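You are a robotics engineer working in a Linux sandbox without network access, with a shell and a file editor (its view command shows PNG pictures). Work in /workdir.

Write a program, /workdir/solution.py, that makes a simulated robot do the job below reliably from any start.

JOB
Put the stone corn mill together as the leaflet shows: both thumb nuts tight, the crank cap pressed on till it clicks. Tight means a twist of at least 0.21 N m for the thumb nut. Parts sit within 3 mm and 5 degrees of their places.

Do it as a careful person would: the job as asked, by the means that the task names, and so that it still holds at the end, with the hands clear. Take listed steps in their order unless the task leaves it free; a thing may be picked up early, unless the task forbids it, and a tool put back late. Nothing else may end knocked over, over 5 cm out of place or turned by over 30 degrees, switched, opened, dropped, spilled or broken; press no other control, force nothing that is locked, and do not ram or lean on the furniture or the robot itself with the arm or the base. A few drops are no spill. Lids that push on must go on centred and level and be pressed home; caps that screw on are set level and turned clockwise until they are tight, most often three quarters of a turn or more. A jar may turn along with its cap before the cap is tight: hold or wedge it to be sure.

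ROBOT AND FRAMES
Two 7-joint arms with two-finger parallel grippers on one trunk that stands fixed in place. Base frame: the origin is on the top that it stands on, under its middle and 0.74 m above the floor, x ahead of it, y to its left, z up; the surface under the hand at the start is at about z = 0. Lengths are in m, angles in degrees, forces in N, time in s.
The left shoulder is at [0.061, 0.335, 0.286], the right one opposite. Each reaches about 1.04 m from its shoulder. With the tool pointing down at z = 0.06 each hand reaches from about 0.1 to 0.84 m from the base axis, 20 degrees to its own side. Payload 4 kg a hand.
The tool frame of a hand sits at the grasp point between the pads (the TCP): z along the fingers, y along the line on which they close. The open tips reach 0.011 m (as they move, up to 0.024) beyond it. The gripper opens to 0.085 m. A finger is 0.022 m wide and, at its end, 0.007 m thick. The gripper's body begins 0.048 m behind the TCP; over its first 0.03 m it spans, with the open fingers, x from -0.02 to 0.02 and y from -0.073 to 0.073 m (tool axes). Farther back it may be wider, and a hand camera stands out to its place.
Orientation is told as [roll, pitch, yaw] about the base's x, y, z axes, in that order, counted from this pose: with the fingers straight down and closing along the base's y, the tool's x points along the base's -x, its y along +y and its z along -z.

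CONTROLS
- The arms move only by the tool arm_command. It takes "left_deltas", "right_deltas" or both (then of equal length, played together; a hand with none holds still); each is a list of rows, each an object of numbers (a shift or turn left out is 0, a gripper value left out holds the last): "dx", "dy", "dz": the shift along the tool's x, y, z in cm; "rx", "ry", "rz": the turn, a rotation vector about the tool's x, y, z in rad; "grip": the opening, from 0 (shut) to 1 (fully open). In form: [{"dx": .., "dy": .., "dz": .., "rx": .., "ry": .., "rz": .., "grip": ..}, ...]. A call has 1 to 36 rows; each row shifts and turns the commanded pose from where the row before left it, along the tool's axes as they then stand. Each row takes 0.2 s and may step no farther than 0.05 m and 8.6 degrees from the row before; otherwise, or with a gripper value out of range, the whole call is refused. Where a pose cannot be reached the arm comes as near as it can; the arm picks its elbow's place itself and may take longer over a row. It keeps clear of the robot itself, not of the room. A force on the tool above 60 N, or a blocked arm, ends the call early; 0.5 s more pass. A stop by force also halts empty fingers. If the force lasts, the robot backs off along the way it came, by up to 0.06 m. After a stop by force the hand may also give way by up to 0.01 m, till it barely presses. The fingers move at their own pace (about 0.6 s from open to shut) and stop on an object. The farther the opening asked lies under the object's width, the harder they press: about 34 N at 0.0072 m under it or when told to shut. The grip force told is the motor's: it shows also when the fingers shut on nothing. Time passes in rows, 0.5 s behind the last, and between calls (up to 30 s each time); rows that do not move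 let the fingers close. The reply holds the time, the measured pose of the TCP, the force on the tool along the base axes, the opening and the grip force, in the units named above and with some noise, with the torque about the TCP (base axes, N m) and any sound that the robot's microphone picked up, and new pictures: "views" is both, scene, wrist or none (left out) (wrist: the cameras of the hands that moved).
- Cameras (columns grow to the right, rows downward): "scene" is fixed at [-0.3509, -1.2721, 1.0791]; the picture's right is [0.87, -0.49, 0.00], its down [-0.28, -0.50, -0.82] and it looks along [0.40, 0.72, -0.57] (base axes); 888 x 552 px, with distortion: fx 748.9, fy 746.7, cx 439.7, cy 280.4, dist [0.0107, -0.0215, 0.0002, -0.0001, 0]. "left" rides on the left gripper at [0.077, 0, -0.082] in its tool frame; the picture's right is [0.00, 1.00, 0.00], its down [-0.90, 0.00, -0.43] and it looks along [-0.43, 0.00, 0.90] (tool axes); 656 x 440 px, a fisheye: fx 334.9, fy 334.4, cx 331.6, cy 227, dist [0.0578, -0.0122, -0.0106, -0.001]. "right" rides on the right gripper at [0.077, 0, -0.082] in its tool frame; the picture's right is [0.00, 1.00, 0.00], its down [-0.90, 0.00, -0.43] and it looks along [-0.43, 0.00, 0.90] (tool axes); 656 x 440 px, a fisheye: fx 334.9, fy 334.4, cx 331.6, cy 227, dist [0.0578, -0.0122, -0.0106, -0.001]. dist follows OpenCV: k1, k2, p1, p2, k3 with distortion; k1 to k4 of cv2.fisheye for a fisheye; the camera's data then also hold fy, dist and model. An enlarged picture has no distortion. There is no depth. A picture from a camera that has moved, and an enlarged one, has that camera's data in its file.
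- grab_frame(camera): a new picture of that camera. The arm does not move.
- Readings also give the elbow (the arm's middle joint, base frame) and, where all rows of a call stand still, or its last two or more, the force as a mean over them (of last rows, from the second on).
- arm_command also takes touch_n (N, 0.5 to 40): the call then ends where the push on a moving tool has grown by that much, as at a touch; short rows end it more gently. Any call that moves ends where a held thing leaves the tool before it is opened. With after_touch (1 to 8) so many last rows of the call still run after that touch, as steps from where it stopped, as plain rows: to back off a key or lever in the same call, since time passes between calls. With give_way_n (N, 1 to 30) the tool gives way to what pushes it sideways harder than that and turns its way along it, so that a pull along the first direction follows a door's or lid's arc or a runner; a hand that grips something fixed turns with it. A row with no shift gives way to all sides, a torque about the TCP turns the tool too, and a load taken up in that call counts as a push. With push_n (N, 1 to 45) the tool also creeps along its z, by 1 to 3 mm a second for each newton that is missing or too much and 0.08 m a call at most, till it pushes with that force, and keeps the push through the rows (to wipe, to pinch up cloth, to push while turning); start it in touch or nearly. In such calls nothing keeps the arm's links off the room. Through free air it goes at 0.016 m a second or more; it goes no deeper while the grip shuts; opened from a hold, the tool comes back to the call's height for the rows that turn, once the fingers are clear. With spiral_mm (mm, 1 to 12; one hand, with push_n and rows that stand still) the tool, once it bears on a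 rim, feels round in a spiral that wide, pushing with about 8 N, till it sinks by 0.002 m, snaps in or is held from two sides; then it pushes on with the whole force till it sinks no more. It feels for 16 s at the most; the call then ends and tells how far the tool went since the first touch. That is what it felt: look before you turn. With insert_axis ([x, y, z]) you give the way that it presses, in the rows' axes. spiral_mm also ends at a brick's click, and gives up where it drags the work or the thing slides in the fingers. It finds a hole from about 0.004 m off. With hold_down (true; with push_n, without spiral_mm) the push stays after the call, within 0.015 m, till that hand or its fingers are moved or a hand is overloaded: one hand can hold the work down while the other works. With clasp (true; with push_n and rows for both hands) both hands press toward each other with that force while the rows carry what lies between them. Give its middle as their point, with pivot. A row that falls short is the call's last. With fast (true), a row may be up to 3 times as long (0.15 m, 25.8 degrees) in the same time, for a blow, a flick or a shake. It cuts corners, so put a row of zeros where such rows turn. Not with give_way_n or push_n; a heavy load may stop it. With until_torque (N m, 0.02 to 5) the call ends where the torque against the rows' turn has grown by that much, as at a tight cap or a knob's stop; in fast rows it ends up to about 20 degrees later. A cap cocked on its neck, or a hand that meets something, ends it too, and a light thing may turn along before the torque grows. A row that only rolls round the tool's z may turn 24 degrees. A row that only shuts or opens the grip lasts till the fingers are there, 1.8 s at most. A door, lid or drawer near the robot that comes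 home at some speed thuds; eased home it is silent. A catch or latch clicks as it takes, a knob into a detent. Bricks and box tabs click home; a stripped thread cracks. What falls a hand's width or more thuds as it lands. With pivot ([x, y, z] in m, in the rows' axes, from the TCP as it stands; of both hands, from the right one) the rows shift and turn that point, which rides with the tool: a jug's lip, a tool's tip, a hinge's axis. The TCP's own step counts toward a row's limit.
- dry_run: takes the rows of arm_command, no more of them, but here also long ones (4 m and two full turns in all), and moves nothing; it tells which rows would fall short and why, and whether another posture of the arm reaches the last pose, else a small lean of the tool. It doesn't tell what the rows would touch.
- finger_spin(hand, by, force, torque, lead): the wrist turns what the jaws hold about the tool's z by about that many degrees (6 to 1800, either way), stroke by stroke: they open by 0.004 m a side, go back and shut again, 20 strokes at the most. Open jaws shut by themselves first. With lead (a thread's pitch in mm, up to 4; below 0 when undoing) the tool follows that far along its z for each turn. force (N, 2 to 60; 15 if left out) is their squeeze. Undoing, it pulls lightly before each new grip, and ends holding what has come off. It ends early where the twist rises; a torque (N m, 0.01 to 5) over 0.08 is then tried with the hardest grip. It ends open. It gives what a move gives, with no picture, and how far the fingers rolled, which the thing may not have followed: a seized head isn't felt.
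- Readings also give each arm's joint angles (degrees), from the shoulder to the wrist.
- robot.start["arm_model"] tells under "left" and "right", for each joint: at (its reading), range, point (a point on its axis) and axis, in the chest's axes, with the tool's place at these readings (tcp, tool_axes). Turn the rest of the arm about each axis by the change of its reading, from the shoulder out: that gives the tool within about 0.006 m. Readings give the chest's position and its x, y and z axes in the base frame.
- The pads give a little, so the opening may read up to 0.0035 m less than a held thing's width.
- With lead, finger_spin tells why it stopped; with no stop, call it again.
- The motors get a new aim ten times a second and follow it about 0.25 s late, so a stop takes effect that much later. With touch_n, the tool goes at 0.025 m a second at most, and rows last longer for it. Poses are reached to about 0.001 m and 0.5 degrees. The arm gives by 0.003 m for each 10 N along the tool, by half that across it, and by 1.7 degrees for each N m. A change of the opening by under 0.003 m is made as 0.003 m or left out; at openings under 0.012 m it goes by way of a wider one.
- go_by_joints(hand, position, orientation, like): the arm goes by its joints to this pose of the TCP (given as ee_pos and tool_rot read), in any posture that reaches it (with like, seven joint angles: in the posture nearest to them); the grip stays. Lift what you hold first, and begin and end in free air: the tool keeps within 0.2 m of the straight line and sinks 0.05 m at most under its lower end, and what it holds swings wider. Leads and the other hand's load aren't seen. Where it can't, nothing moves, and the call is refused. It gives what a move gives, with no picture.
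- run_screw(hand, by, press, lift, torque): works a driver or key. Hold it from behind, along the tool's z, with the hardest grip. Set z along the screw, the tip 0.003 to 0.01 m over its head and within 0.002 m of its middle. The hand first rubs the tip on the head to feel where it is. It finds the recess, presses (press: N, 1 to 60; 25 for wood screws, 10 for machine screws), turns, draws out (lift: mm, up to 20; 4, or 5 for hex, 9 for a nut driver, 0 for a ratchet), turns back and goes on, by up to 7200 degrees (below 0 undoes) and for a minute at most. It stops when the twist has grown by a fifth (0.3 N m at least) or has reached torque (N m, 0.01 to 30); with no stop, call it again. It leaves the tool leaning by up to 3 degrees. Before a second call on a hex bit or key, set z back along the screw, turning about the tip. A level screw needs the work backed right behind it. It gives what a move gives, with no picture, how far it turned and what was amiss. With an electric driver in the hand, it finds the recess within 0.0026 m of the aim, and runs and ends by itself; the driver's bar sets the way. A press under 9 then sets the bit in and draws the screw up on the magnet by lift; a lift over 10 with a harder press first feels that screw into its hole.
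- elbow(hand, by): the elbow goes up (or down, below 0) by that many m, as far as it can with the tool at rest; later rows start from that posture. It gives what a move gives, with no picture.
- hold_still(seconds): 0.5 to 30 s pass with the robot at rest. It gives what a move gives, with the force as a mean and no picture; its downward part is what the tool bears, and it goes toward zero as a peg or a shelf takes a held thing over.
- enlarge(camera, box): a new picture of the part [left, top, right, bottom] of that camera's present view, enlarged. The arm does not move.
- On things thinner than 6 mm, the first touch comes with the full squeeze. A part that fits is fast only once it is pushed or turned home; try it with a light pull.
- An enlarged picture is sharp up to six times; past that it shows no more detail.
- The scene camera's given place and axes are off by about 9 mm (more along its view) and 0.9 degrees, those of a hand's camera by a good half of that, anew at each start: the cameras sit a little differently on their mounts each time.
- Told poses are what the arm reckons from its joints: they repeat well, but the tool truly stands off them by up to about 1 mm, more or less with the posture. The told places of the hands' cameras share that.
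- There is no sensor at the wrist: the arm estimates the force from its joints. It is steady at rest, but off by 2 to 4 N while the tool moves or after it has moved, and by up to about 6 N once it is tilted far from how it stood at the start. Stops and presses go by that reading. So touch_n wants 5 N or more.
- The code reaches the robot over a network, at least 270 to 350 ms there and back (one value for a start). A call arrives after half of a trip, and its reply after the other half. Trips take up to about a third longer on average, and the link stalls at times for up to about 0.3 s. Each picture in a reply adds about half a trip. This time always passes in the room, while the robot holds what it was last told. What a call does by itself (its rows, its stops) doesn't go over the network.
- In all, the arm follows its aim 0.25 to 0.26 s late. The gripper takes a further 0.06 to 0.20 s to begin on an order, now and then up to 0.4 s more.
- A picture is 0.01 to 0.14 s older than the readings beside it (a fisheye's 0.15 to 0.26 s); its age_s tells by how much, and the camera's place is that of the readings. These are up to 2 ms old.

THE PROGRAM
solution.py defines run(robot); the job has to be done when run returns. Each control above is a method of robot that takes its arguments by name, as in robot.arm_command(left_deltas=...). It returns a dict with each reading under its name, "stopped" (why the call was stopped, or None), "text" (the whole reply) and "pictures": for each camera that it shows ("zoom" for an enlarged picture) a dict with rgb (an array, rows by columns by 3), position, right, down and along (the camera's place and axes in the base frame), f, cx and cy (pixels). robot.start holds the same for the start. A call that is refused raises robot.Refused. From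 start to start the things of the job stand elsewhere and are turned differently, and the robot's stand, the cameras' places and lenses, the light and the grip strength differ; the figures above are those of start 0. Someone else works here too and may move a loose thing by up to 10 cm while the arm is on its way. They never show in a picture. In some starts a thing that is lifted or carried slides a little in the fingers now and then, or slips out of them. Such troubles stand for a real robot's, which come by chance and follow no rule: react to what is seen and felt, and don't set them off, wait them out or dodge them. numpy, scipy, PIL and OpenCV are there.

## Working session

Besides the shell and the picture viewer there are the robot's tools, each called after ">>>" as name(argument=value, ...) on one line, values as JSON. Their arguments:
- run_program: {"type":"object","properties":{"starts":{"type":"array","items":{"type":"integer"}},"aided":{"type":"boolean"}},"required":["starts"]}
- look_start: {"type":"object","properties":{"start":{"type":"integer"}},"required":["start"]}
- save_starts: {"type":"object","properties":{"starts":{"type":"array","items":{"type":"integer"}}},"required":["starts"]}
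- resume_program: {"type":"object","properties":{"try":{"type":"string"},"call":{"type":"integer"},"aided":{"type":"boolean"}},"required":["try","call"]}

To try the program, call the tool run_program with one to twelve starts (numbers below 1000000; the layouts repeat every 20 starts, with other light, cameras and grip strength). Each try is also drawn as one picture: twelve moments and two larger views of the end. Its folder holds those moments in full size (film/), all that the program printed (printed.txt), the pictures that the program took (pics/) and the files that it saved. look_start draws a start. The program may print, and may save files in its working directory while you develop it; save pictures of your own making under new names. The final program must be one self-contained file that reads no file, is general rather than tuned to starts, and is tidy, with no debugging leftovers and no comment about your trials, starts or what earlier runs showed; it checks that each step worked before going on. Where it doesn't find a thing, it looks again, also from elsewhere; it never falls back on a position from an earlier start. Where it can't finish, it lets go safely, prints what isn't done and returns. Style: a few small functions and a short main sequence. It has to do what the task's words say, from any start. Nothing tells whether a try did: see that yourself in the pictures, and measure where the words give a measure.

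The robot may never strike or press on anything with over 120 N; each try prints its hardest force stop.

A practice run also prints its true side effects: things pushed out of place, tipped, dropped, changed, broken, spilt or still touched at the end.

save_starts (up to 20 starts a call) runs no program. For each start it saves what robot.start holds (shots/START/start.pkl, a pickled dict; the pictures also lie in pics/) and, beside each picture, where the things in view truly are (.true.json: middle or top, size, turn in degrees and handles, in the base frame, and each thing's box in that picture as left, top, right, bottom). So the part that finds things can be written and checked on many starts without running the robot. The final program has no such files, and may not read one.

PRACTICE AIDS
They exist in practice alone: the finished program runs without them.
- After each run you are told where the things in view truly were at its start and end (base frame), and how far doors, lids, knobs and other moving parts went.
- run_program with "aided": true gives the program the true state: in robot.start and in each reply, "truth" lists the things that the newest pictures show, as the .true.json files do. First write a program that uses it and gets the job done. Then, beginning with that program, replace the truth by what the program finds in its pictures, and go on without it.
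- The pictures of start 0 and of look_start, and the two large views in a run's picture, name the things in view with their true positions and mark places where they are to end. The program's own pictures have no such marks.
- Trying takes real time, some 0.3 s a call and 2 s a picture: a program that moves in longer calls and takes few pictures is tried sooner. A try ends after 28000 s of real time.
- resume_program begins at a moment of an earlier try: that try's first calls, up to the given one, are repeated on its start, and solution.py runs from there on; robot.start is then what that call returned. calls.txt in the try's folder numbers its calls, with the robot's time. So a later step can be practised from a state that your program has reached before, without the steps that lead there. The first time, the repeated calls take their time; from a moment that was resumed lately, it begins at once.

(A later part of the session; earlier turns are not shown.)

```bash
cd /workdir && cat src/a_*.py src/b_*.py src/c_*.py
```

```text
"""Assemble the stone corn mill in the leaflet's order, guided by the hand cameras.

Poses are 4x4 matrices in the base frame (m, degrees); shapes are written in mm.
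"""
from dataclasses import dataclass
from itertools import product

import cv2
import numpy as np
from numpy.linalg import inv, norm
from scipy.spatial.transform import Rotation


class Trouble(Exception):
    """A step did not work out."""


class Missing(Trouble):
    """A part is not to be had where it was thought to be."""


# ------------------------------------------------------------------ geometry

def frame(at=(0, 0, 0), turn=(0, 0, 0)):
    """Pose from a place and a rotation vector in degrees."""
    pose = np.eye(4)
    pose[:3, :3] = cv2.Rodrigues(np.radians(np.array(turn, float)))[0]
    pose[:3, 3] = at
    return pose


def upright(at, yaw=0.0):
    return frame(at, (0, 0, yaw))


def tool(at, facing, tilt=0.0):
    """Fingers down, camera on the side `facing`, wrist leaning that way by `tilt`."""
    return upright(at, facing) @ frame(turn=(0, tilt, 0)) @ np.diag([1.0, -1, -1, 1])


def apply(pose, points):
    return np.asarray(points) @ pose[:3, :3].T + pose[:3, 3]


def raised(pose, by):
    return frame((0, 0, by)) @ pose


def turn_of(pose):
    return Rotation.from_matrix(pose[:3, :3]).as_rotvec(degrees=True)


def bearing(vector):
    return np.degrees(np.arctan2(vector[1], vector[0]))


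def heading(pose):
    return bearing(pose[:3, 0])


def lean(pose):
    """Angle between a part's axis and the vertical."""
    return np.degrees(np.arccos(np.clip(pose[2, 2], -1, 1)))


def lying(pose):
    return lean(pose) > 80


def leaning(pose):
    return lean(pose) > 1 and not lying(pose)


def wrap(angle, period=360):
    return (angle + period / 2) % period - period / 2


def inside(polygon, u, v):
    hit = np.zeros(u.shape, bool)
    for (a, b), (c, d) in zip(polygon, np.roll(polygon, 1, 0)):
        if b != d:
            hit ^= ((b > v) != (d > v)) & (u < a + (c - a) * (v - b) / (d - b))
    return hit


def segment(start, end):
    """Points along a straight edge, and its direction at each."""
    start, end = np.array(start), np.array(end)
    length = norm(end - start)
    points = np.linspace(start, end, int(6 + min(length, 0.06) * 400))[1:-1]
    return points, np.tile((end - start) / length, (len(points), 1))


class Lathe:
    """A solid of revolution, given by its (radius, height) profile."""

    def __init__(self, *profile, at=(0, 0)):
        self.profile, self.at = np.array(profile) / 1000, np.array([*at, 0]) / 1000

    def holds(self, points):
        return inside(self.profile, norm((points - self.at)[..., :2], axis=-1), points[..., 2])

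    def discs(self):
        return self.at + self.profile[:, 1:] * (0, 0, 1), self.profile[:, 0]

    def skin(self):
        a = np.radians(np.arange(0, 360, 30))
        return np.vstack([self.at + np.stack([r * np.cos(a), r * np.sin(a), z + 0 * a], 1) for r, z in self.profile])

    def edges(self, eye):
        towards = eye - self.at
        for (r, z), (next_r, next_z) in zip(self.profile, np.roll(self.profile, -1, 0)):
            if r > 0:
                a = np.linspace(0, 2 * np.pi, int(20 + r * 1500), endpoint=False)
                yield (self.at + np.stack([r * np.cos(a), r * np.sin(a), z + 0 * a], 1),
                       np.stack([-np.sin(a), np.cos(a), 0 * a], 1))
            if r == next_r and next_z > z and 0 < r < norm(towards[:2]):
                half = np.degrees(np.arccos(r / norm(towards[:2])))
                for side in (half, -half):
                    rim = upright(self.at, bearing(towards) + side)
                    yield segment(*apply(rim, [(r, 0, z), (r, 0, next_z)]))


class Block:
    """An upright box between two corners."""

    def __init__(self, low, high):
        self.low, self.high = np.array(low) / 1000, np.array(high) / 1000

    def holds(self, points):
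        return ((points > self.low) & (points < self.high)).all(-1)

    def grid(self, spacing):
        counts = np.ceil((self.high - self.low) / spacing).astype(int) + 1
        return np.stack(np.meshgrid(*map(np.linspace, self.low, self.high, counts)), -1).reshape(-1, 3)

    def discs(self):
        points = self.grid(0.012)
        return points, np.full(len(points), 0.001)

    def skin(self):
        points = self.grid((0.014, 0.014, 0.04))
        return points[((points == self.low) | (points == self.high)).any(1)]

    def edges(self, eye):
        (x0, y0, z0), (x1, y1, z1) = self.low, self.high
        corners = [(x0, y0), (x1, y0), (x1, y1), (x0, y1)]
        for a, b in zip(corners, corners[1:] + corners[:1]):
            yield segment((*a, z1), (*b, z1))
            if z1 - z0 > 0.01:
                yield segment((*a, z0), (*a, z1))


def skin(shape):
    """Points on a shape that stand for it when looking for collisions."""
    return np.vstack([solid.skin() for solid in shape])


def bottom(shape, pose):
    return apply(pose, skin(shape))[:, 2].min()


def hidden(shape, points, eye):
    """Which of the points the shape hides from the eye."""
    rays = (eye - points) / norm(eye - points, axis=1, keepdims=True)
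    samples = points[:, None] + rays[:, None] * np.geomspace(0.0006, 0.1, 50)[:, None]
    return np.any([solid.holds(samples).any(1) for solid in shape], 0)


def outline(shape, eye):
    """The shape's edge points that the eye sees, and their directions."""
    points, along = map(np.vstack, zip(*[edge for solid in shape for edge in solid.edges(eye)]))
    seen = ~hidden(shape, points, eye)
    return points[seen], along[seen]


# ------------------------------------------------------------------ the mill

BOARD = 0.012  # height of the parts board
STUD = 96  # from the mill's axis to each stud
PITCH = 0.00125  # of the studs' thread
TIGHT, HARD = 0.21, 0.5  # N m: what a thumb nut needs, and the most that it is given
HOLDER = (110, 165)  # the board's socket for the spindle, from the foot
DARK, BRASS, RED, ROUGH = 2, 3, 4, 5  # a survey's channels, after the two for edges

PLATE = [Block((-75, -115, 17), (75, 115, 18))]
FOOT = [Lathe((6.2, 18), (22, 18), (22, 53.4), (21.4, 54), (8.2, 54), (6.2, 52))] + [
    Lathe((0, 18), (11, 18), (11, 74), (4, 74), (4, 130.4), (3, 132), (0, 132), at=(0, y)) for y in (STUD, -STUD)]
FIXTURES = [Lathe((0, 0), (r, 0), (r, top), at=at) for at, r, top in (
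    [(HOLDER, 11, 35), ((30, 165), 8, 20), ((-130, -160), 6, 16), ((-130, -210), 6, 16)]  # on the board
    + [((-120, -495), 35, 62), ((-100, -585), 35, 62), ((0, 0), 75, 16), ((0, 60), 80, 16), ((0, -60), 80, 16)]
    + [((240 + 0.5 * z, y), 50, z) for z in (50, 120, 190, 255) for y in range(-330, 331, 60)])]  # the leaflet
ROBOT = np.array([(0.06, 0.33, 0.055, 0.4), (0.06, -0.33, 0.055, 0.4), (0, 0, 0.07, 0.4)])
ROOM = (0.34, 0.49)  # how far from the foot the wrist may go, for the walls
PLAY = 4.5  # how far the crank can droop or turn on the spindle's square
GAPE = 0.006  # room on each side of a part when the fingers come or go
PAN = [Lathe((23.5, 0), (73, 0), (76, 29.5), (74.5, 29.5), (71.5, 2), (25.5, 2), (25.5, 13.5), (23.5, 13.5))]
SPINDLE = [Lathe((0, 0), (6, 0), (6, 144), (0, 144)), Block((-3.85, -3.85, 144), (3.85, 3.85, 158.8)),
           Lathe((0, 159), (3, 159), (3, 167.8), (1.8, 169), (0, 169))]
HEAD = [Lathe((0, 132), (6, 132), (6, 144), (0, 144))] + SPINDLE[1:]
LOWER = [Lathe((6.5, 0), (50, 0), (50, 19.4), (12.8, 20), (12.6, 34), (7.5, 34), (6.5, 33))]
UPPER = [Lathe((14.5, 0), (50, 0), (50, 20.3), (26, 21.2), (26, 34.4), (25.4, 35), (15.5, 35), (14.5, 34))]
WORM = [Lathe((6.55, 0), (9.4, 0), (9, 58), (7.55, 58), (6.55, 57))]
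TUBE = [Lathe((6.55, 0), (9.1, 0), (9.1, 58), (7.55, 58), (6.55, 57))]  # the worm, when its sides show
SLEEVE = [Lathe((4.5, 0), (10, 0), (10, 35.8), (5.5, 36), (4.5, 35))]
HOPPER = [Lathe((13, 0), (16, 0), (16, 7), (58, 33.7), (58, 46), (55, 46), (55, 35), (13, 8))] + [
    solid for s in (1, -1) for solid in (
        Lathe((5, 0), (13.6, 0), (13.6, 5.6), (5.6, 5.6), (5, 4.4), at=(s * STUD, 0)),
        Block((min(s * 16, s * 86), -11, 0), (max(s * 16, s * 86), 11, 4)))]
NUT = [Lathe((4.35, 0), (9.5, 0), (9.5, 4), (13.5, 5), (13.5, 16), (13, 17), (4.35, 17))]
CRANK = [Lathe((0, 0), (12, 0), (12, 11.6), (0, 12)), Block((-4.3, -4.3, 11), (4.3, 4.3, 12)),
         *[Block((9, -8, 0), (90, 8, top)) for top in (0.5, 5)],  # the arm's lower and upper edges
         Lathe((0, 5), (12.3, 12), (12.3, 41), (0, 44), at=(82, 0))]
CAP = [Lathe((0, 0), (11, 0), (11, 14.2), (0, 16))]


@dataclass
class Grip:
    """Where a part may be gripped (mm, in its own frame)."""
    at: tuple  # how far down the fingertips reach
    width: float
    tilts: tuple = (0, 10, 20, 30, 40)
    facings: tuple = tuple(range(0, 360, 15))
    wobble: tuple = (0,)  # how far the part may tip or turn in this grip

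    def pose(self, facing, tilt):
        sine = np.sin(np.radians(tilt))
        at = np.array(self.at) / 1000 + (0, 0, 0.011 * (1 - abs(sine)) * abs(sine))
        return tool(at, facing, tilt) @ frame((-0.011 * sine, 0, -tip(self.width / 1000)))


class SideGrip(Grip):
    """A slanted grip for standing up a part that lies on its side; a corner of the fingertips reaches past its axis."""

    def pose(self, facing, tilt):
        corner = apply(upright(np.array(self.at) / 1000, facing), (-0.007 * np.sign(tilt), 0, 0))
        return tool(corner, facing, tilt) @ frame((0.011 * np.sign(tilt), 0, -tip(self.width / 1000)))


@dataclass(eq=False)
class Part:
    name: str
    shape: list
    tint: tuple  # its colour, and where that shows
    seat: tuple  # where its base belongs (mm, in the foot's frame)
    entry: float  # how far above the seat it may meet what it goes on to (mm)
    grip: Grip
    spare: Grip = None  # for moving it to where the proper grip is possible
    yaws: tuple = ()  # its headings on the seat; none if it is round
    turns: tuple = (0,)  # how far off its heading may be before a close look
    leans: tuple = (90,)  # how it may come to rest after a fall
    spins: tuple = (0,)  # and how it may then be turned about its own axis
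    toppled: tuple = None  # its shape and tint when it lies, if they differ
    pose: np.ndarray = None
    home: bool = False
    retaken: bool = False

    def falls(self, shape):
        """The stances in which it may end up after a fall: on the foot's plate, or leaning or lying on the board."""
        yield from (upright((0, 0, BOARD + 0.018), yaw) for yaw in (range(0, 360, 15) if self.yaws else [0]))
        for tilt, yaw, spin in product(self.leans, range(0, 360, 15), self.spins):
            stance = upright((0, 0, 0), yaw) @ frame(turn=(0, -tilt, 0)) @ upright((0, 0, 0), spin)
            yield raised(stance, BOARD - bottom(shape, stance))


def parts():
    """The parts in the leaflet's order.

    Those on the spindle take up their play on the side away from the crank, which offsets its droop.
    """
    flat = (10, 22, 34, 46)
    return [
        Part('pan', PAN, (), (0, 0, 18), 36, Grip((0, 0, 4), 52, (0, 10)), leans=flat),
        Part('spindle', SPINDLE, (), (0, 0, 18), 70, Grip((0, 0, 106), 10, (0,)),
             yaws=(0, 90, 180, 270), turns=tuple(range(-40, 50, 10)), leans=()),
        Part('lower stone', LOWER, (), (2.3, 0, 54), 133, Grip((0, 0, 23.5), 25.5, (30, 35)), leans=flat),
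        Part('upper stone', UPPER, (BRASS, Lathe((20, 35))), (0.7, 0, 74.5), 112.5, Grip((0, 0, 23.5), 52, (30, 35)),
             leans=flat),
        Part('worm', WORM, (DARK, Lathe((2, 58))), (1, 0, 88), 99, Grip((0, 0, 37), 23, (0,)), Grip((0, 0, 30), 23),
             toppled=(TUBE, (ROUGH, Lathe(*[(6, z) for z in range(5, 54, 12)])))),
        *[Part('sleeve', SLEEVE, (DARK, Lathe((6, 30))), (0, y, 74), 58, Grip((0, 0, 16), 20)) for y in (STUD, -STUD)],
        Part('hopper', HOPPER, (), (0, 0, 110), 77, Grip((0, 56.5, 36.5), 4, (0,), (0, 180), (0, 3, -3)),
             yaws=(90, 270), turns=(0, 3, -3), leans=(15, 30), spins=tuple(range(0, 180, 30))),
        *[Part('thumb nut', NUT, (BRASS, Lathe((11, 12))), (0, y, 115.5), 16.5, Grip((0, 0, 6), 27, (0,)),
               Grip((0, 0, 4), 27)) for y in (STUD, -STUD)],
        Part('crank', CRANK, (RED, Lathe((8, 12))), (1.5, 0, 162), 25, Grip((0, 0, 1.5), 24, (0,), (0, 180)),
             Grip((82, 0, 16), 26), yaws=(180,), turns=(0, 3, -3, 6, -6, 9, -9, 12, -12), spins=(90, 270),
             toppled=(CRANK, (RED, Block((0, -3, 2), (84, 3, 3))))),
        Part('cap', CAP, (DARK, Lathe((6, 12))), (1.7, 0, 177), 10, Grip((0, 0, 3), 22, (0,)), Grip((0, 0, 3), 22))]


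SEARCH_ORDER = ('upper stone', 'pan', 'hopper', 'lower stone', 'crank', 'thumb nut', 'sleeve', 'worm', 'cap')

# ------------------------------------------------------------------ vision

MOUNT = frame((0.077, 0, -0.082), (0, -25.5, 0)) @ upright((0, 0, 0), 90)  # camera in the tool's frame


def sample(image, pixels):
    u, v = np.moveaxis(pixels.astype('f4'), -1, 0)
    return cv2.remap(image, u, v, cv2.INTER_LINEAR)


class View:
    """A picture from a hand's camera, with the tool's pose when it was taken."""

    def __init__(self, picture, tool_pose, mount=MOUNT, fingers=()):
        self.lens, self.tool, self.mount, self.fingers = picture, tool_pose, mount, fingers
        self.rgb = picture['rgb'].astype('f4')

    def pixels(self, points):
        """Where points, given in the camera's frame, lie in the picture."""
        lens, (x, y, z) = self.lens, np.moveaxis(points, -1, 0)
        scale = 1 / np.maximum(z, 1e-6)
        if lens.get('model') == 'fisheye':
            r = np.hypot(x, y) + 1e-12
            angle = np.arctan2(r, z)
            scale = angle * np.polyval([*lens['dist'][::-1], 1], angle ** 2) / r
        return np.stack([lens['f'] * x * scale + lens['cx'],
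                         lens.get('fy', lens['f']) * y * scale + lens['cy']], -1)

    def clear(self):
        """1 where the picture is not taken up by the fingers."""
        mask = np.ones(self.rgb.shape[:2], 'u1')
        for solid in self.fingers:
            cv2.fillConvexPoly(mask, cv2.convexHull(self.pixels(apply(inv(self.mount), solid.skin())).astype('i4')), 0)
        return cv2.erode(mask, np.ones((13, 13)), borderValue=0).astype('f4')

    def trace(self, shape, pose):
        """The visible edge points of a shape at that pose in the camera's frame, their pixels and normals."""
        points, along = outline(shape, inv(pose)[:3, 3])
        pixels = self.pixels(apply(pose, points))
        tangents = self.pixels(apply(pose, points + 1e-4 * along)) - pixels
        normals = tangents[:, ::-1] * (-1, 1) / (norm(tangents, axis=1, keepdims=True) + 1e-12)
        seen = ((pixels > 3) & (pixels < np.array(self.rgb.shape[1::-1]) - 4)).all(1)
        if self.fingers:
            seen &= ~hidden(self.fingers, apply(MOUNT @ pose, points), MOUNT[:3, 3])
        return points[seen], pixels[seen], normals[seen]

    def snap(self, pixels, normals, reach):
        """How far along each normal the best edge lies, and how clear it is (0 to 1)."""
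        image = cv2.GaussianBlur(self.rgb, (0, 0), max(0.8, reach / 10))
        steps = np.linspace(-reach, reach, 25)
        lines = pixels[:, None] + steps[:, None] * normals[:, None]
        profile = sum(sample(image, lines + k * normals[:, None, ::-1] * (1, -1)) for k in (-2, 0, 2)) / 3
        slope = norm(profile[:, 2:] - profile[:, :-2], axis=2) * 6 / min(reach, 10)
        before, here, after = slope[:, :-2], slope[:, 1:-1], slope[:, 2:]
        peaks = here * (here >= before) * (here >= after)
        best = np.arange(len(pixels)), np.argmax(peaks * np.exp(-3 * (steps[2:-2] / reach) ** 2), 1)
        between = 0.5 * (before - after)[best] / np.minimum((before - 2 * here + after)[best], -1e-6)
        return steps[2 + best[1]] + np.clip(between, -1, 1) * reach / 12, peaks[best] ** 2 / (peaks[best] ** 2 + 9)

    def best_shift(self, pixels, normals, reach):
        """The shift of an outline, up to `reach` pixels, that lays it best on the picture's edges."""
        step = max(1.0, reach / 20)
        field = edge_field(self.rgb, step)
        shifts = np.mgrid[-20:21, -20:21].reshape(2, -1).T * reach / 20
        found = sample(field, pixels + shifts[:, None])
        return shifts[np.argmax((found * doubled(normals)).sum((1, 2)))]


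def doubled(directions):
    """Directions at twice their angle, so that opposite ones agree."""
    x, y = np.moveaxis(directions, -1, 0)
    return np.stack([x * x - y * y, 2 * x * y], -1)


def edge_field(rgb, blur):
    """The doubled direction across the edge at each pixel; clear edges have length 1."""
    image = cv2.GaussianBlur(rgb, (0, 0), max(0.8, blur / 2))
    slope = np.stack(np.gradient(image, axis=(1, 0)), -1) * max(1, blur / 2)
    return cv2.GaussianBlur(doubled(slope).sum(2) / ((slope ** 2).sum((2, 3))[..., None] + 16), (0, 0), blur / 1.5)


def fit(shape, views, place, slack, reach):
    """Lay the shape's edges on those in the views.

    place(values, view) is the shape's pose in that view's camera, `slack` tells how far from
    zero each value may lie, and `reach` (m) how far off the outline may be at first.
    Returns the values and the share of the outline that was found.
    """
    slack, values = np.array(slack, float), np.zeros(len(slack))
    for round_, window in enumerate((0, 14, 10, 7, 5, 4, 3, 3)):
        rows, misses, weights = [], [], []
        for view in views:
            pose = place(values, view)
            points, pixels, normals = view.trace(shape, pose)
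            if len(points) < 10:
                continue
            per_m = view.lens['f'] / norm(apply(pose, points), axis=1).mean()
            if round_ == 0:
                miss, weight = normals @ view.best_shift(pixels, normals, reach * per_m), np.ones(len(points))
            else:
                miss, weight = view.snap(pixels, normals, np.clip(window * per_m / 8000, 3, window))
            nudged = [view.pixels(apply(place(values + d, view), points)) for d in np.diag(slack / 100)]
            rows.append(((np.array(nudged) - pixels) * normals).sum(2).T * 100)
            misses.append(miss)
            weights.append(weight)
        if not rows:
            return values, 0.0
        rows, misses, weights = map(np.concatenate, (rows, misses, weights))
        step, left = np.zeros(len(slack)), misses
        for _ in range(5):
            trust = weights / (1 + (left / (window / 3 or 1e3)) ** 2) ** 2 / 20
            step = np.linalg.solve(rows.T * trust @ rows + np.eye(len(slack)),
                                   rows.T * trust @ misses - values / slack)
            left = misses - rows @ step
        values += step * slack
    return values, float(np.mean(weights * (abs(left) < 1.3)))


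def refine(shape, views, guesses, axes, slack, reach, handicaps=0):
    """The pose near one of the guesses that fits the views best, and how well it does.

    `slack` is for shifts along and turns about `axes`; unlikely guesses are given handicaps.
    """
    def moved(guess, values):
        return axes @ frame(values[:3], values[3:]) @ inv(axes) @ guess

    fits = [fit(shape, views, lambda v, view: inv(view.tool @ view.mount) @ moved(guess, v), slack, reach)
            for guess in guesses]
    best = np.argmax(np.array([quality for _, quality in fits]) - handicaps)
    return moved(guesses[best], fits[best][0]), fits[best][1]


def settle(shape, views, guesses, reach):
    """Like refine, for a thing at rest: it may be shifted and turned, and tipped only if it leans already."""
    slack = [reach, reach, *((0.005, 8, 8) if leaning(guesses[0]) else (1e-6, 1e-3, 1e-3)), 12]
    return refine(shape, views, guesses, frame(guesses[0][:3, 3]), slack, reach,
                  [2 * norm((guess - guesses[0])[:3, 3]) for guess in guesses])


def colours(rgb):
    """How dark, brassy, red and rough each pixel is (0 to 1), given its colour relative to the board's."""
    red, green, blue = np.moveaxis(np.log(rgb + 0.03), -1, 0)
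    grain = cv2.GaussianBlur(abs(green - cv2.GaussianBlur(green, (0, 0), 1.2)), (0, 0), 1)
    return np.clip(np.dstack([-1.6 * np.maximum(red, green) - 0.5,
                              3 * (green - blue) - 0.6 - 3 * np.maximum(red - green - 0.4, 0),
                              4 * (red - green) - 1, 25 * grain - 0.2]), 0, 1)


class Survey:
    """Several views, laid over each other on level planes above the bench."""
    STEP = 0.002
    GRID = np.moveaxis(np.mgrid[0.05:0.68:STEP, -0.68:0.68:STEP, 0:1], 0, -1)[:, :, 0]

    def __init__(self, views):
        self.views, self.layers = views, {}

    def layer(self, height):
        """The edge directions and colours that the views agree on at that height (mm)."""
        if height not in self.layers:
            total, weight = 0, 0.1
            for view in self.views:
                seen = apply(inv(view.tool @ view.mount), self.GRID + (0, 0, height / 1000))
                pixels = view.pixels(seen)
                image = sample(view.rgb / np.median(view.rgb[100:250], (0, 1)), pixels)
                trust = (sample(view.clear(), pixels) * (seen[..., 2] / norm(seen, axis=2)).clip(0) ** 2)[..., None]
                total, weight = total + trust * np.dstack([edge_field(image * 90, 1), colours(image)]), weight + trust
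            self.layers[height] = (total / weight).astype('f4')
        return self.layers[height]

    def match(self, points, wanted):
        """For each place, how well the layers show what is wanted at those points around it."""
        total, heights = 0, np.round(points[:, 2] * 500).astype(int) * 2
        cells = np.round(points[:, :2] / self.STEP).astype(int)
        reach = abs(cells).max()
        for height in set(heights):
            kernel = np.zeros((2 * reach + 1, 2 * reach + 1, 6), 'f4')
            np.add.at(kernel, tuple((cells[heights == height] + reach).T), wanted[heights == height])
            total = total + sum(cv2.filter2D(self.layer(height)[..., k], -1, kernel[..., k], borderType=0)
                                for k in range(6) if kernel[..., k].any())
        return total / len(points)

    def likeness(self, shape, tint, stance):
        """For each place, how much it looks like the shape in that stance."""
        points, along = outline(shape, apply(inv(stance), (0, 0, 1)))
        points, along = apply(stance, points), along @ stance[:3, :3].T
        level = abs(along[:, 2]) < 0.5
        score = self.match(points[level], np.pad(doubled(along[level, :2] * (1, -1)), ((0, 0), (0, 4))))
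        if tint:
            patch = apply(stance, tint[1].skin())
            score *= 0.3 + 0.7 * self.match(patch, np.tile(np.eye(6)[tint[0]], (len(patch), 1)))
        return score

    def rank(self, shape, tint, stances):
        """The best score and pose of each stance, the likeliest first; a stance comes with a map of its odds."""
        finds = []
        for stance, odds in stances:
            score = self.likeness(shape, tint, stance) * odds
            finds.append((score.max(), frame(self.GRID.reshape(-1, 3)[score.argmax()]) @ stance))
        return sorted(finds, key=lambda find: -find[0])

    def find(self, shape, tint, stances):
        """The pose that looks most like the shape, or None."""
        score, pose = self.rank(shape, tint, stances)[0]
        note('found', score, pose[:3, 3] * 1000, heading(pose))
        return pose if score > 0.2 else None
```

```bash
cd /workdir && cat src/d_*.py src/e_*.py
```

```text
# ------------------------------------------------------------------ arms

WRIST = 0.3095  # behind the TCP


def tip(width):
    """How far the fingertips reach beyond the TCP at that opening."""
    return 0.011 + 0.95 * (np.sqrt(0.0571 ** 2 - (width / 2 - 0.0049) ** 2) - 0.043)


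def gripper(width):
    """The hand as boxes in the tool's frame: the fingers and their links, then the body and camera."""
    half, end = width * 500, tip(width) * 1000
    finger = [(11, half, half + 8, end - 37, end), (14, half + 2, half + 22, end - 54, end - 37),
              (18, min(half + 2, 12), min(half + 40, 73), -70, end - 54)]
    return [Block((-x, min(s * a, s * b), back), (x, max(s * a, s * b), front))
            for s in (1, -1) for x, a, b, back, front in finger] + [
        Block((-18, -66, -100), (18, 66, -48)), Lathe((0, -200), (42, -200), (39, -100), (0, -100)),
        Block((-53, -18, -122), (-30, 18, -82)), Block((36, -8, -130), (66, 8, -102)),
        Block((64, -18, -116), (103, 18, -81)), Block((36, -46, -166), (86, 46, -141))]


def row(step):
    values = (*step[:3, 3] * 100, *np.radians(turn_of(step)))
    return dict(zip(('dx', 'dy', 'dz', 'rx', 'ry', 'rz'), map(float, values)))


class Hand:
    def __init__(self, robot, side):
        self.robot, self.side, self.reply = robot, side, robot.start
        self.sign = 1 if side == 'left' else -1
        self.shoulder = np.array([0.06, 0.33 * self.sign, 0.286])
        self.lens = View(robot.start['pictures'][side], None)
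        self.mount = MOUNT  # refined by calibrate
        self.mill = None  # the foot's pose as this arm reckons it
        self.aim = self.pose  # the commanded pose, from which rows count
        self.sounds = []

    def ask(self, control, **arguments):
        try:
            return getattr(self.robot, control)(**arguments)
        except self.robot.Refused as refusal:
            raise Trouble(f'{control} was refused: {refusal}')

    def call(self, control, **arguments):
        """Ask for a move, and keep track of the commanded pose; returns why it was stopped, if it was."""
        self.reply = self.ask(control, **arguments)
        self.sounds += filter(None, [self.reply.get('heard')])
        miss = inv(self.aim) @ self.pose
        lost = self.reply['stopped'] or norm(miss[:3, 3]) > 0.0015 or norm(turn_of(miss)) > 1
        self.aim = self.pose if lost else self.aim @ frame(miss[:3, 3] / 3, turn_of(miss) / 3)
        return self.reply['stopped']

    def read(self, name):
        return np.array(self.reply[f'{self.side}_{name}'])

    @property
    def pose(self):
        pose = frame(self.read('ee_pos'))
        pose[:3, :3] = Rotation.from_euler('xyz', self.read('tool_rot'), degrees=True).as_matrix() * (-1, 1, -1)
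        return pose

    def posture(self, pose):
        """The joint angles that reach a pose with the elbow up."""
        upper, fore = 0.4208, 0.3144
        wrist = apply(pose, (0, 0, -WRIST)) - self.shoulder
        far = np.clip(norm(wrist), 0.11, 0.735)
        lift = np.degrees(np.arccos(wrist[2] / norm(wrist))
                          - np.arccos((upper ** 2 + far ** 2 - fore ** 2) / (2 * upper * far)))
        bend = np.degrees(np.arccos((far ** 2 - upper ** 2 - fore ** 2) / (2 * upper * fore)))
        rest = inv(upright((0, 0, 0), bearing(wrist)) @ frame(turn=(0, lift + bend, 0))) @ pose
        roll, pitch = bearing(rest[:, 2]), lean(rest)
        spin = bearing((-rest[2, 0], rest[2, 1]))
        return wrap(np.array([-self.sign * bearing(wrist), lift, 0, bend,
                              self.sign * roll, pitch, self.sign * (spin + 180)]))

    def strain(self, pose):
        """How near a pose brings the arm to its limits: 1 is too near."""
        angles = self.posture(pose)
        return max(abs(angles[3] - 86) / 55, angles[5] / 110, abs(angles[6]) / 155, abs(angles[4]) / 80)

    def line(self, start, end, step, pace=8):
        """Poses along a line, at most `step` m and `pace` degrees apart, turning the way that the wrist allows."""
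        arm = [bearing(pose[:3, 3] - self.shoulder) for pose in (start, end)]
        spin = wrap(heading(end) - arm[1]) + arm[1] - wrap(heading(start) - arm[0]) - arm[0]
        rest = turn_of(inv(start) @ upright((0, 0, 0), -spin) @ end)
        shift = end[:3, 3] - start[:3, 3]
        count = int(max(norm(shift) / step, (abs(spin) + norm(rest)) / pace)) + 1
        return [upright(start[:3, 3] + share * shift, share * spin) @ frame(-start[:3, 3]) @ start
                @ frame(turn=share * rest) for share in np.arange(1, count + 1) / count]

    def send(self, rows, **options):
        return self.call('arm_command', **{f'{self.side}_deltas': rows}, **options)

    def follow(self, path, **options):
        for first in range(0, len(path) - 1, 36):
            piece = path[first:first + 37]
            self.aim = piece[-1]
            if self.send([row(inv(a) @ b) for a, b in zip(piece, piece[1:])], **options):
                break
        return self.reply['stopped'] or ''

    def move(self, *goals, step=0.03, **options):
        """Go through the goals, with a short rest at each; returns why it ended early, if it did."""
        path = [self.aim]
        for goal in goals:
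            path += self.line(path[-1], goal, step) + [goal]
        stopped = self.follow(path, **options)
        if 'left the tool' in stopped:
            raise Trouble('the part slipped out of the fingers')
        if 'blocked' in stopped or 'limit' in stopped:
            reached = np.argmin([norm((pose - self.pose) * (0.1, 0.1, 0.1, 1)) for pose in path])
            self.follow([self.aim] + self.line(self.aim, path[max(reached - 3, 0)], step))
            raise Trouble(f'the {self.side} arm met something and backed off')
        return stopped

    def go(self, *goals, step=0.03):
        """A move through free air, which has to arrive."""
        for way in (goals, goals[-1:]):
            self.move(*way, step=step)
            miss = inv(goals[-1]) @ self.pose
            if norm(miss[:3, 3]) < 0.002 and norm(turn_of(miss)) < 1.5:
                return
            if norm(miss[:3, 3]) > 0.015:
                break
        raise Trouble(f'the {self.side} arm did not get where it was to go')

    def swing(self, pose):
        """Go by the joints, into the elbow-up posture."""
        angles = Rotation.from_matrix(pose[:3, :3] * (-1, 1, -1)).as_euler('xyz', degrees=True)
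        self.call('go_by_joints', hand=self.side, position=pose[:3, 3].tolist(), orientation=angles.tolist(),
                  like=self.posture(pose).tolist())

    def set_fingers(self, width):
        self.send([{'grip': float(np.clip(width / 0.085, 0, 1))}, {}])

    def look(self, shape=None, pose=None, margin=0.01):
        """A picture of all that the camera sees, or an enlarged one of a shape at that pose."""
        if shape is None:
            picture = self.ask('grab_frame', camera=self.side)['pictures'][self.side]
        else:
            seen = inv(self.pose @ self.mount) @ pose
            points = apply(seen, outline(shape, inv(seen)[:3, 3])[0])
            pixels, rim = self.lens.pixels(points), margin / norm(points, axis=1).mean() * self.lens.lens['f']
            box = np.clip([pixels.min(0) - rim, pixels.max(0) + rim], 0, self.lens.rgb.shape[1::-1])
            if (box[1] - box[0]).min() < 20:
                return self.look()
            picture = self.ask('enlarge', camera=self.side, box=box.astype(int).ravel().tolist())['pictures']['zoom']
        return View(picture, self.pose, self.mount, gripper(self.read('width'))[:7])


# ------------------------------------------------------------------ planning

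def aloft(pose):
    return raised(pose, max(0.25 - pose[2, 3], 0))


def way_up(pose):
    """The direction in which the fingers come to a part in that pose, and leave it."""
    return np.array([0, 0, 1]) if lying(pose) else pose[:3, 2]


def posts(shape, pose):
    """A shape as upright cylinders: rows of x, y, radius and top."""
    rows = []
    for solid in shape:
        centres, radii = solid.discs()
        centres = apply(pose, centres)
        rows += [np.c_[centres[:, :2], radii, centres[:, 2] + radii * np.sin(np.radians(lean(pose)))]]
    return np.vstack(rows)


class Bench:
    """What is known of the mill, the parts and the things around them."""

    def __init__(self, robot):
        self.hands = [Hand(robot, 'left'), Hand(robot, 'right')]
        self.parts, self.mill, self.load = parts(), None, None

    def within(self, x, y):
        """The places of a survey that lie no farther than that from the foot's middle."""
        return (abs(apply(inv(self.mill), Survey.GRID))[..., :2] < (x, y)).all(2)

    def clear_of(self, others):
        """The places of a survey that are not taken up by those parts."""
        free = self.within(0.22, 0.45)
        for part in [part for part in others if part.pose is not None and not part.home]:
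            for *at, radius, _ in posts(part.shape, part.pose):
                free &= norm(Survey.GRID[..., :2] - at, axis=2) > radius + 0.007
        return free

    def identify(self, views):
        """Find the loose parts that stand upright, the easiest to tell first."""
        survey, free, board = Survey(views), self.clear_of([]) & ~self.within(0.078, 0.118), self.within(0.17, 0.395)
        for name in SEARCH_ORDER:
            for part in [part for part in self.parts if part.name == name and not part.home]:
                part.pose = survey.find(part.shape, part.tint, (
                    (upright((0, 0, z), yaw), free * odds) for z, odds in ((BOARD, board), (0, 0.8 * ~board))
                    for yaw in (range(0, 360, 5) if part.yaws else [0])))
                free &= self.clear_of([part])

    def fallen(self, part, near, views):
        """The likeliest poses of a part that has fallen near that place and does not stand on the board."""
        shape, tint = part.toppled or (part.shape, part.tint)
        closeness = 1 / (1 + (norm(Survey.GRID[..., :2] - near[:2], axis=2) / 0.15) ** 2)
        floor = self.clear_of([other for other in self.parts if other.name != part.name])
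        floor &= self.within(0.145, 0.37) & ~self.within(0.085, 0.125)

        def odds(stance):
            middle = apply(stance, skin(shape))[:, :2].mean(0) / Survey.STEP
            return closeness * (np.roll(floor, -middle.astype(int), (0, 1)) if lying(stance) else 1)

        finds = []
        for score, pose in Survey(views).rank(shape, tint, ((s, odds(s)) for s in part.falls(shape)))[:12]:
            closest = sorted(views, key=lambda view: norm((view.tool - pose)[:2, 3]))[:4]
            pose, quality = settle(shape, closest, [pose], 0.006)
            finds.append((score * quality ** 2, pose))
            note('fallen', score, quality, pose[:3, 3] * 1000, lean(pose), bearing(pose[:3, 2]))
        return [pose for _, pose in sorted(finds, key=lambda find: -find[0])[:3]]

    def obstacles(self, but=None):
        things = [(FOOT + FIXTURES, self.mill)] + [
            (part.shape, part.pose) for part in self.parts if part is not but and part.pose is not None]
        return np.vstack([posts(*thing) for thing in things] + [ROBOT])

    def gaps(self, points, obstacles):
        """For each point and obstacle, how far the point is beside it and above it."""
        beside = norm(points[:, None, :2] - obstacles[:, :2], axis=2) - obstacles[:, 2]
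        return beside, points[:, 2:] - obstacles[:, 3]

    def clearance(self, points, obstacles):
        return np.maximum(*self.gaps(points, obstacles)).min()

    def travel(self, hand, goal, load=None):
        """Rise over all that lies on the way, cross over and come down to the goal."""
        start, obstacles = hand.pose, self.obstacles(but=load and load.part)
        points = skin(gripper(hand.read('width')))
        if load:
            points = np.vstack([points, apply(load.held, skin(load.part.shape))])
        height = goal[2, 3] if load else 0
        for pose in [start] + hand.line(start, goal, 0.02):
            beside, above = self.gaps(apply(pose, points), obstacles)
            height = max(height, pose[2, 3] + 0.03 - above[beside < 0.015].min(initial=1))
        hand.go(*[raised(pose, max(height - pose[2, 3], 0)) for pose in (start, goal)], goal)

    def barred(self, hand, start, end):
        """Whether a move would take the wrist near a wall or the other shoulder, or the arm to its limits."""
        way = [start] + hand.line(start, end, 0.1)
        wrists = np.array([apply(pose, (0, 0, -WRIST)) for pose in way])
        return ((abs(apply(inv(self.mill), wrists))[:, :2] > ROOM).any()
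                or norm(wrists[:, :2] - hand.shoulder[:2] * (1, -1), axis=1).min() < 0.12
                or max(hand.strain(aloft(pose)) for pose in way) > 1.06)

    def choose(self, part, grip, places, pose=None):
        """The hand, grasp and place that leave the most room, both where the part is and where it goes."""
        pose = part.pose if pose is None else pose
        obstacles, points = self.obstacles(but=part), skin(gripper(grip.width / 1000 + 2 * GAPE))
        floor = min(bottom(part.shape, pose), BOARD)

        def cost(hand, place, hold):
            grasp = place @ hold
            strain = max(hand.strain(grasp), hand.strain(aloft(frame(way_up(place) * 0.08) @ grasp)))
            if strain > 1 or self.barred(hand, grasp, grasp) or apply(grasp, points)[:, 2].min() < floor + 0.001:
                return np.inf
            room, across = self.clearance(apply(grasp, points), obstacles), max(0, -hand.sign * grasp[1, 3] - 0.1)
            return np.inf if room < 0.001 else (
                strain ** 4 + (hand.posture(grasp)[6] / 130) ** 2 + 0.004 / room + 4 * across)

        options = []
        for hand, tilt in product(self.hands, grip.tilts):
            taking = {facing: cost(hand, pose, grip.pose(facing, tilt)) for facing in grip.facings}
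            for facing in sorted(taking, key=taking.get)[:None if part.yaws else 1]:
                hold = grip.pose(facing, tilt)
                options += [(taking[facing] + cost(hand, place, hold) + tilt / 40 + norm((place - pose)[:2, 3]),
                             hand, hold, place) for place in places(hand) if taking[facing] < np.inf]
        for total, hand, hold, place in sorted(options, key=lambda option: option[0]):
            if total < np.inf and not self.barred(hand, pose @ hold, place @ hold):
                return hand, hold, place
        return None

    def free_places(self, part, count=1):
        """Poses on so many free patches of the board, near the part and in easy reach."""
        obstacles, points = self.obstacles(but=part), skin(part.shape)

        def cost(place):
            room = self.clearance(apply(place, points), obstacles)
            near = min(norm((place[:3, 3] - hand.shoulder)[:2]) for hand in self.hands)
            return norm(place[:3, 3] - part.pose[:3, 3]) + 0.004 / max(room, 1e-6) + 5 * max(0, 0.3 - near)

        spots = [self.mill @ frame(spot) for spot in np.mgrid[-7:8, -18:19, 0:1].reshape(3, -1).T * 0.02]
        if part.yaws:
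            yaws = range(0, 360, 45) if lying(part.pose) else (135, 180, 225)
            return sorted((spot @ upright((0, 0, 0), yaw) for spot in spots for yaw in yaws), key=cost)[:12 * count]
        yaws = range(0, 360, 15)
        return [spot @ upright((0, 0, 0), yaw) for spot in sorted(spots, key=cost)[::6][:count] for yaw in yaws]


def seats(part, mill):
    """The poses in which a part is at home."""
    return [mill @ upright(np.array(part.seat) / 1000, yaw) for yaw in part.yaws or range(0, 360, 15)]
```

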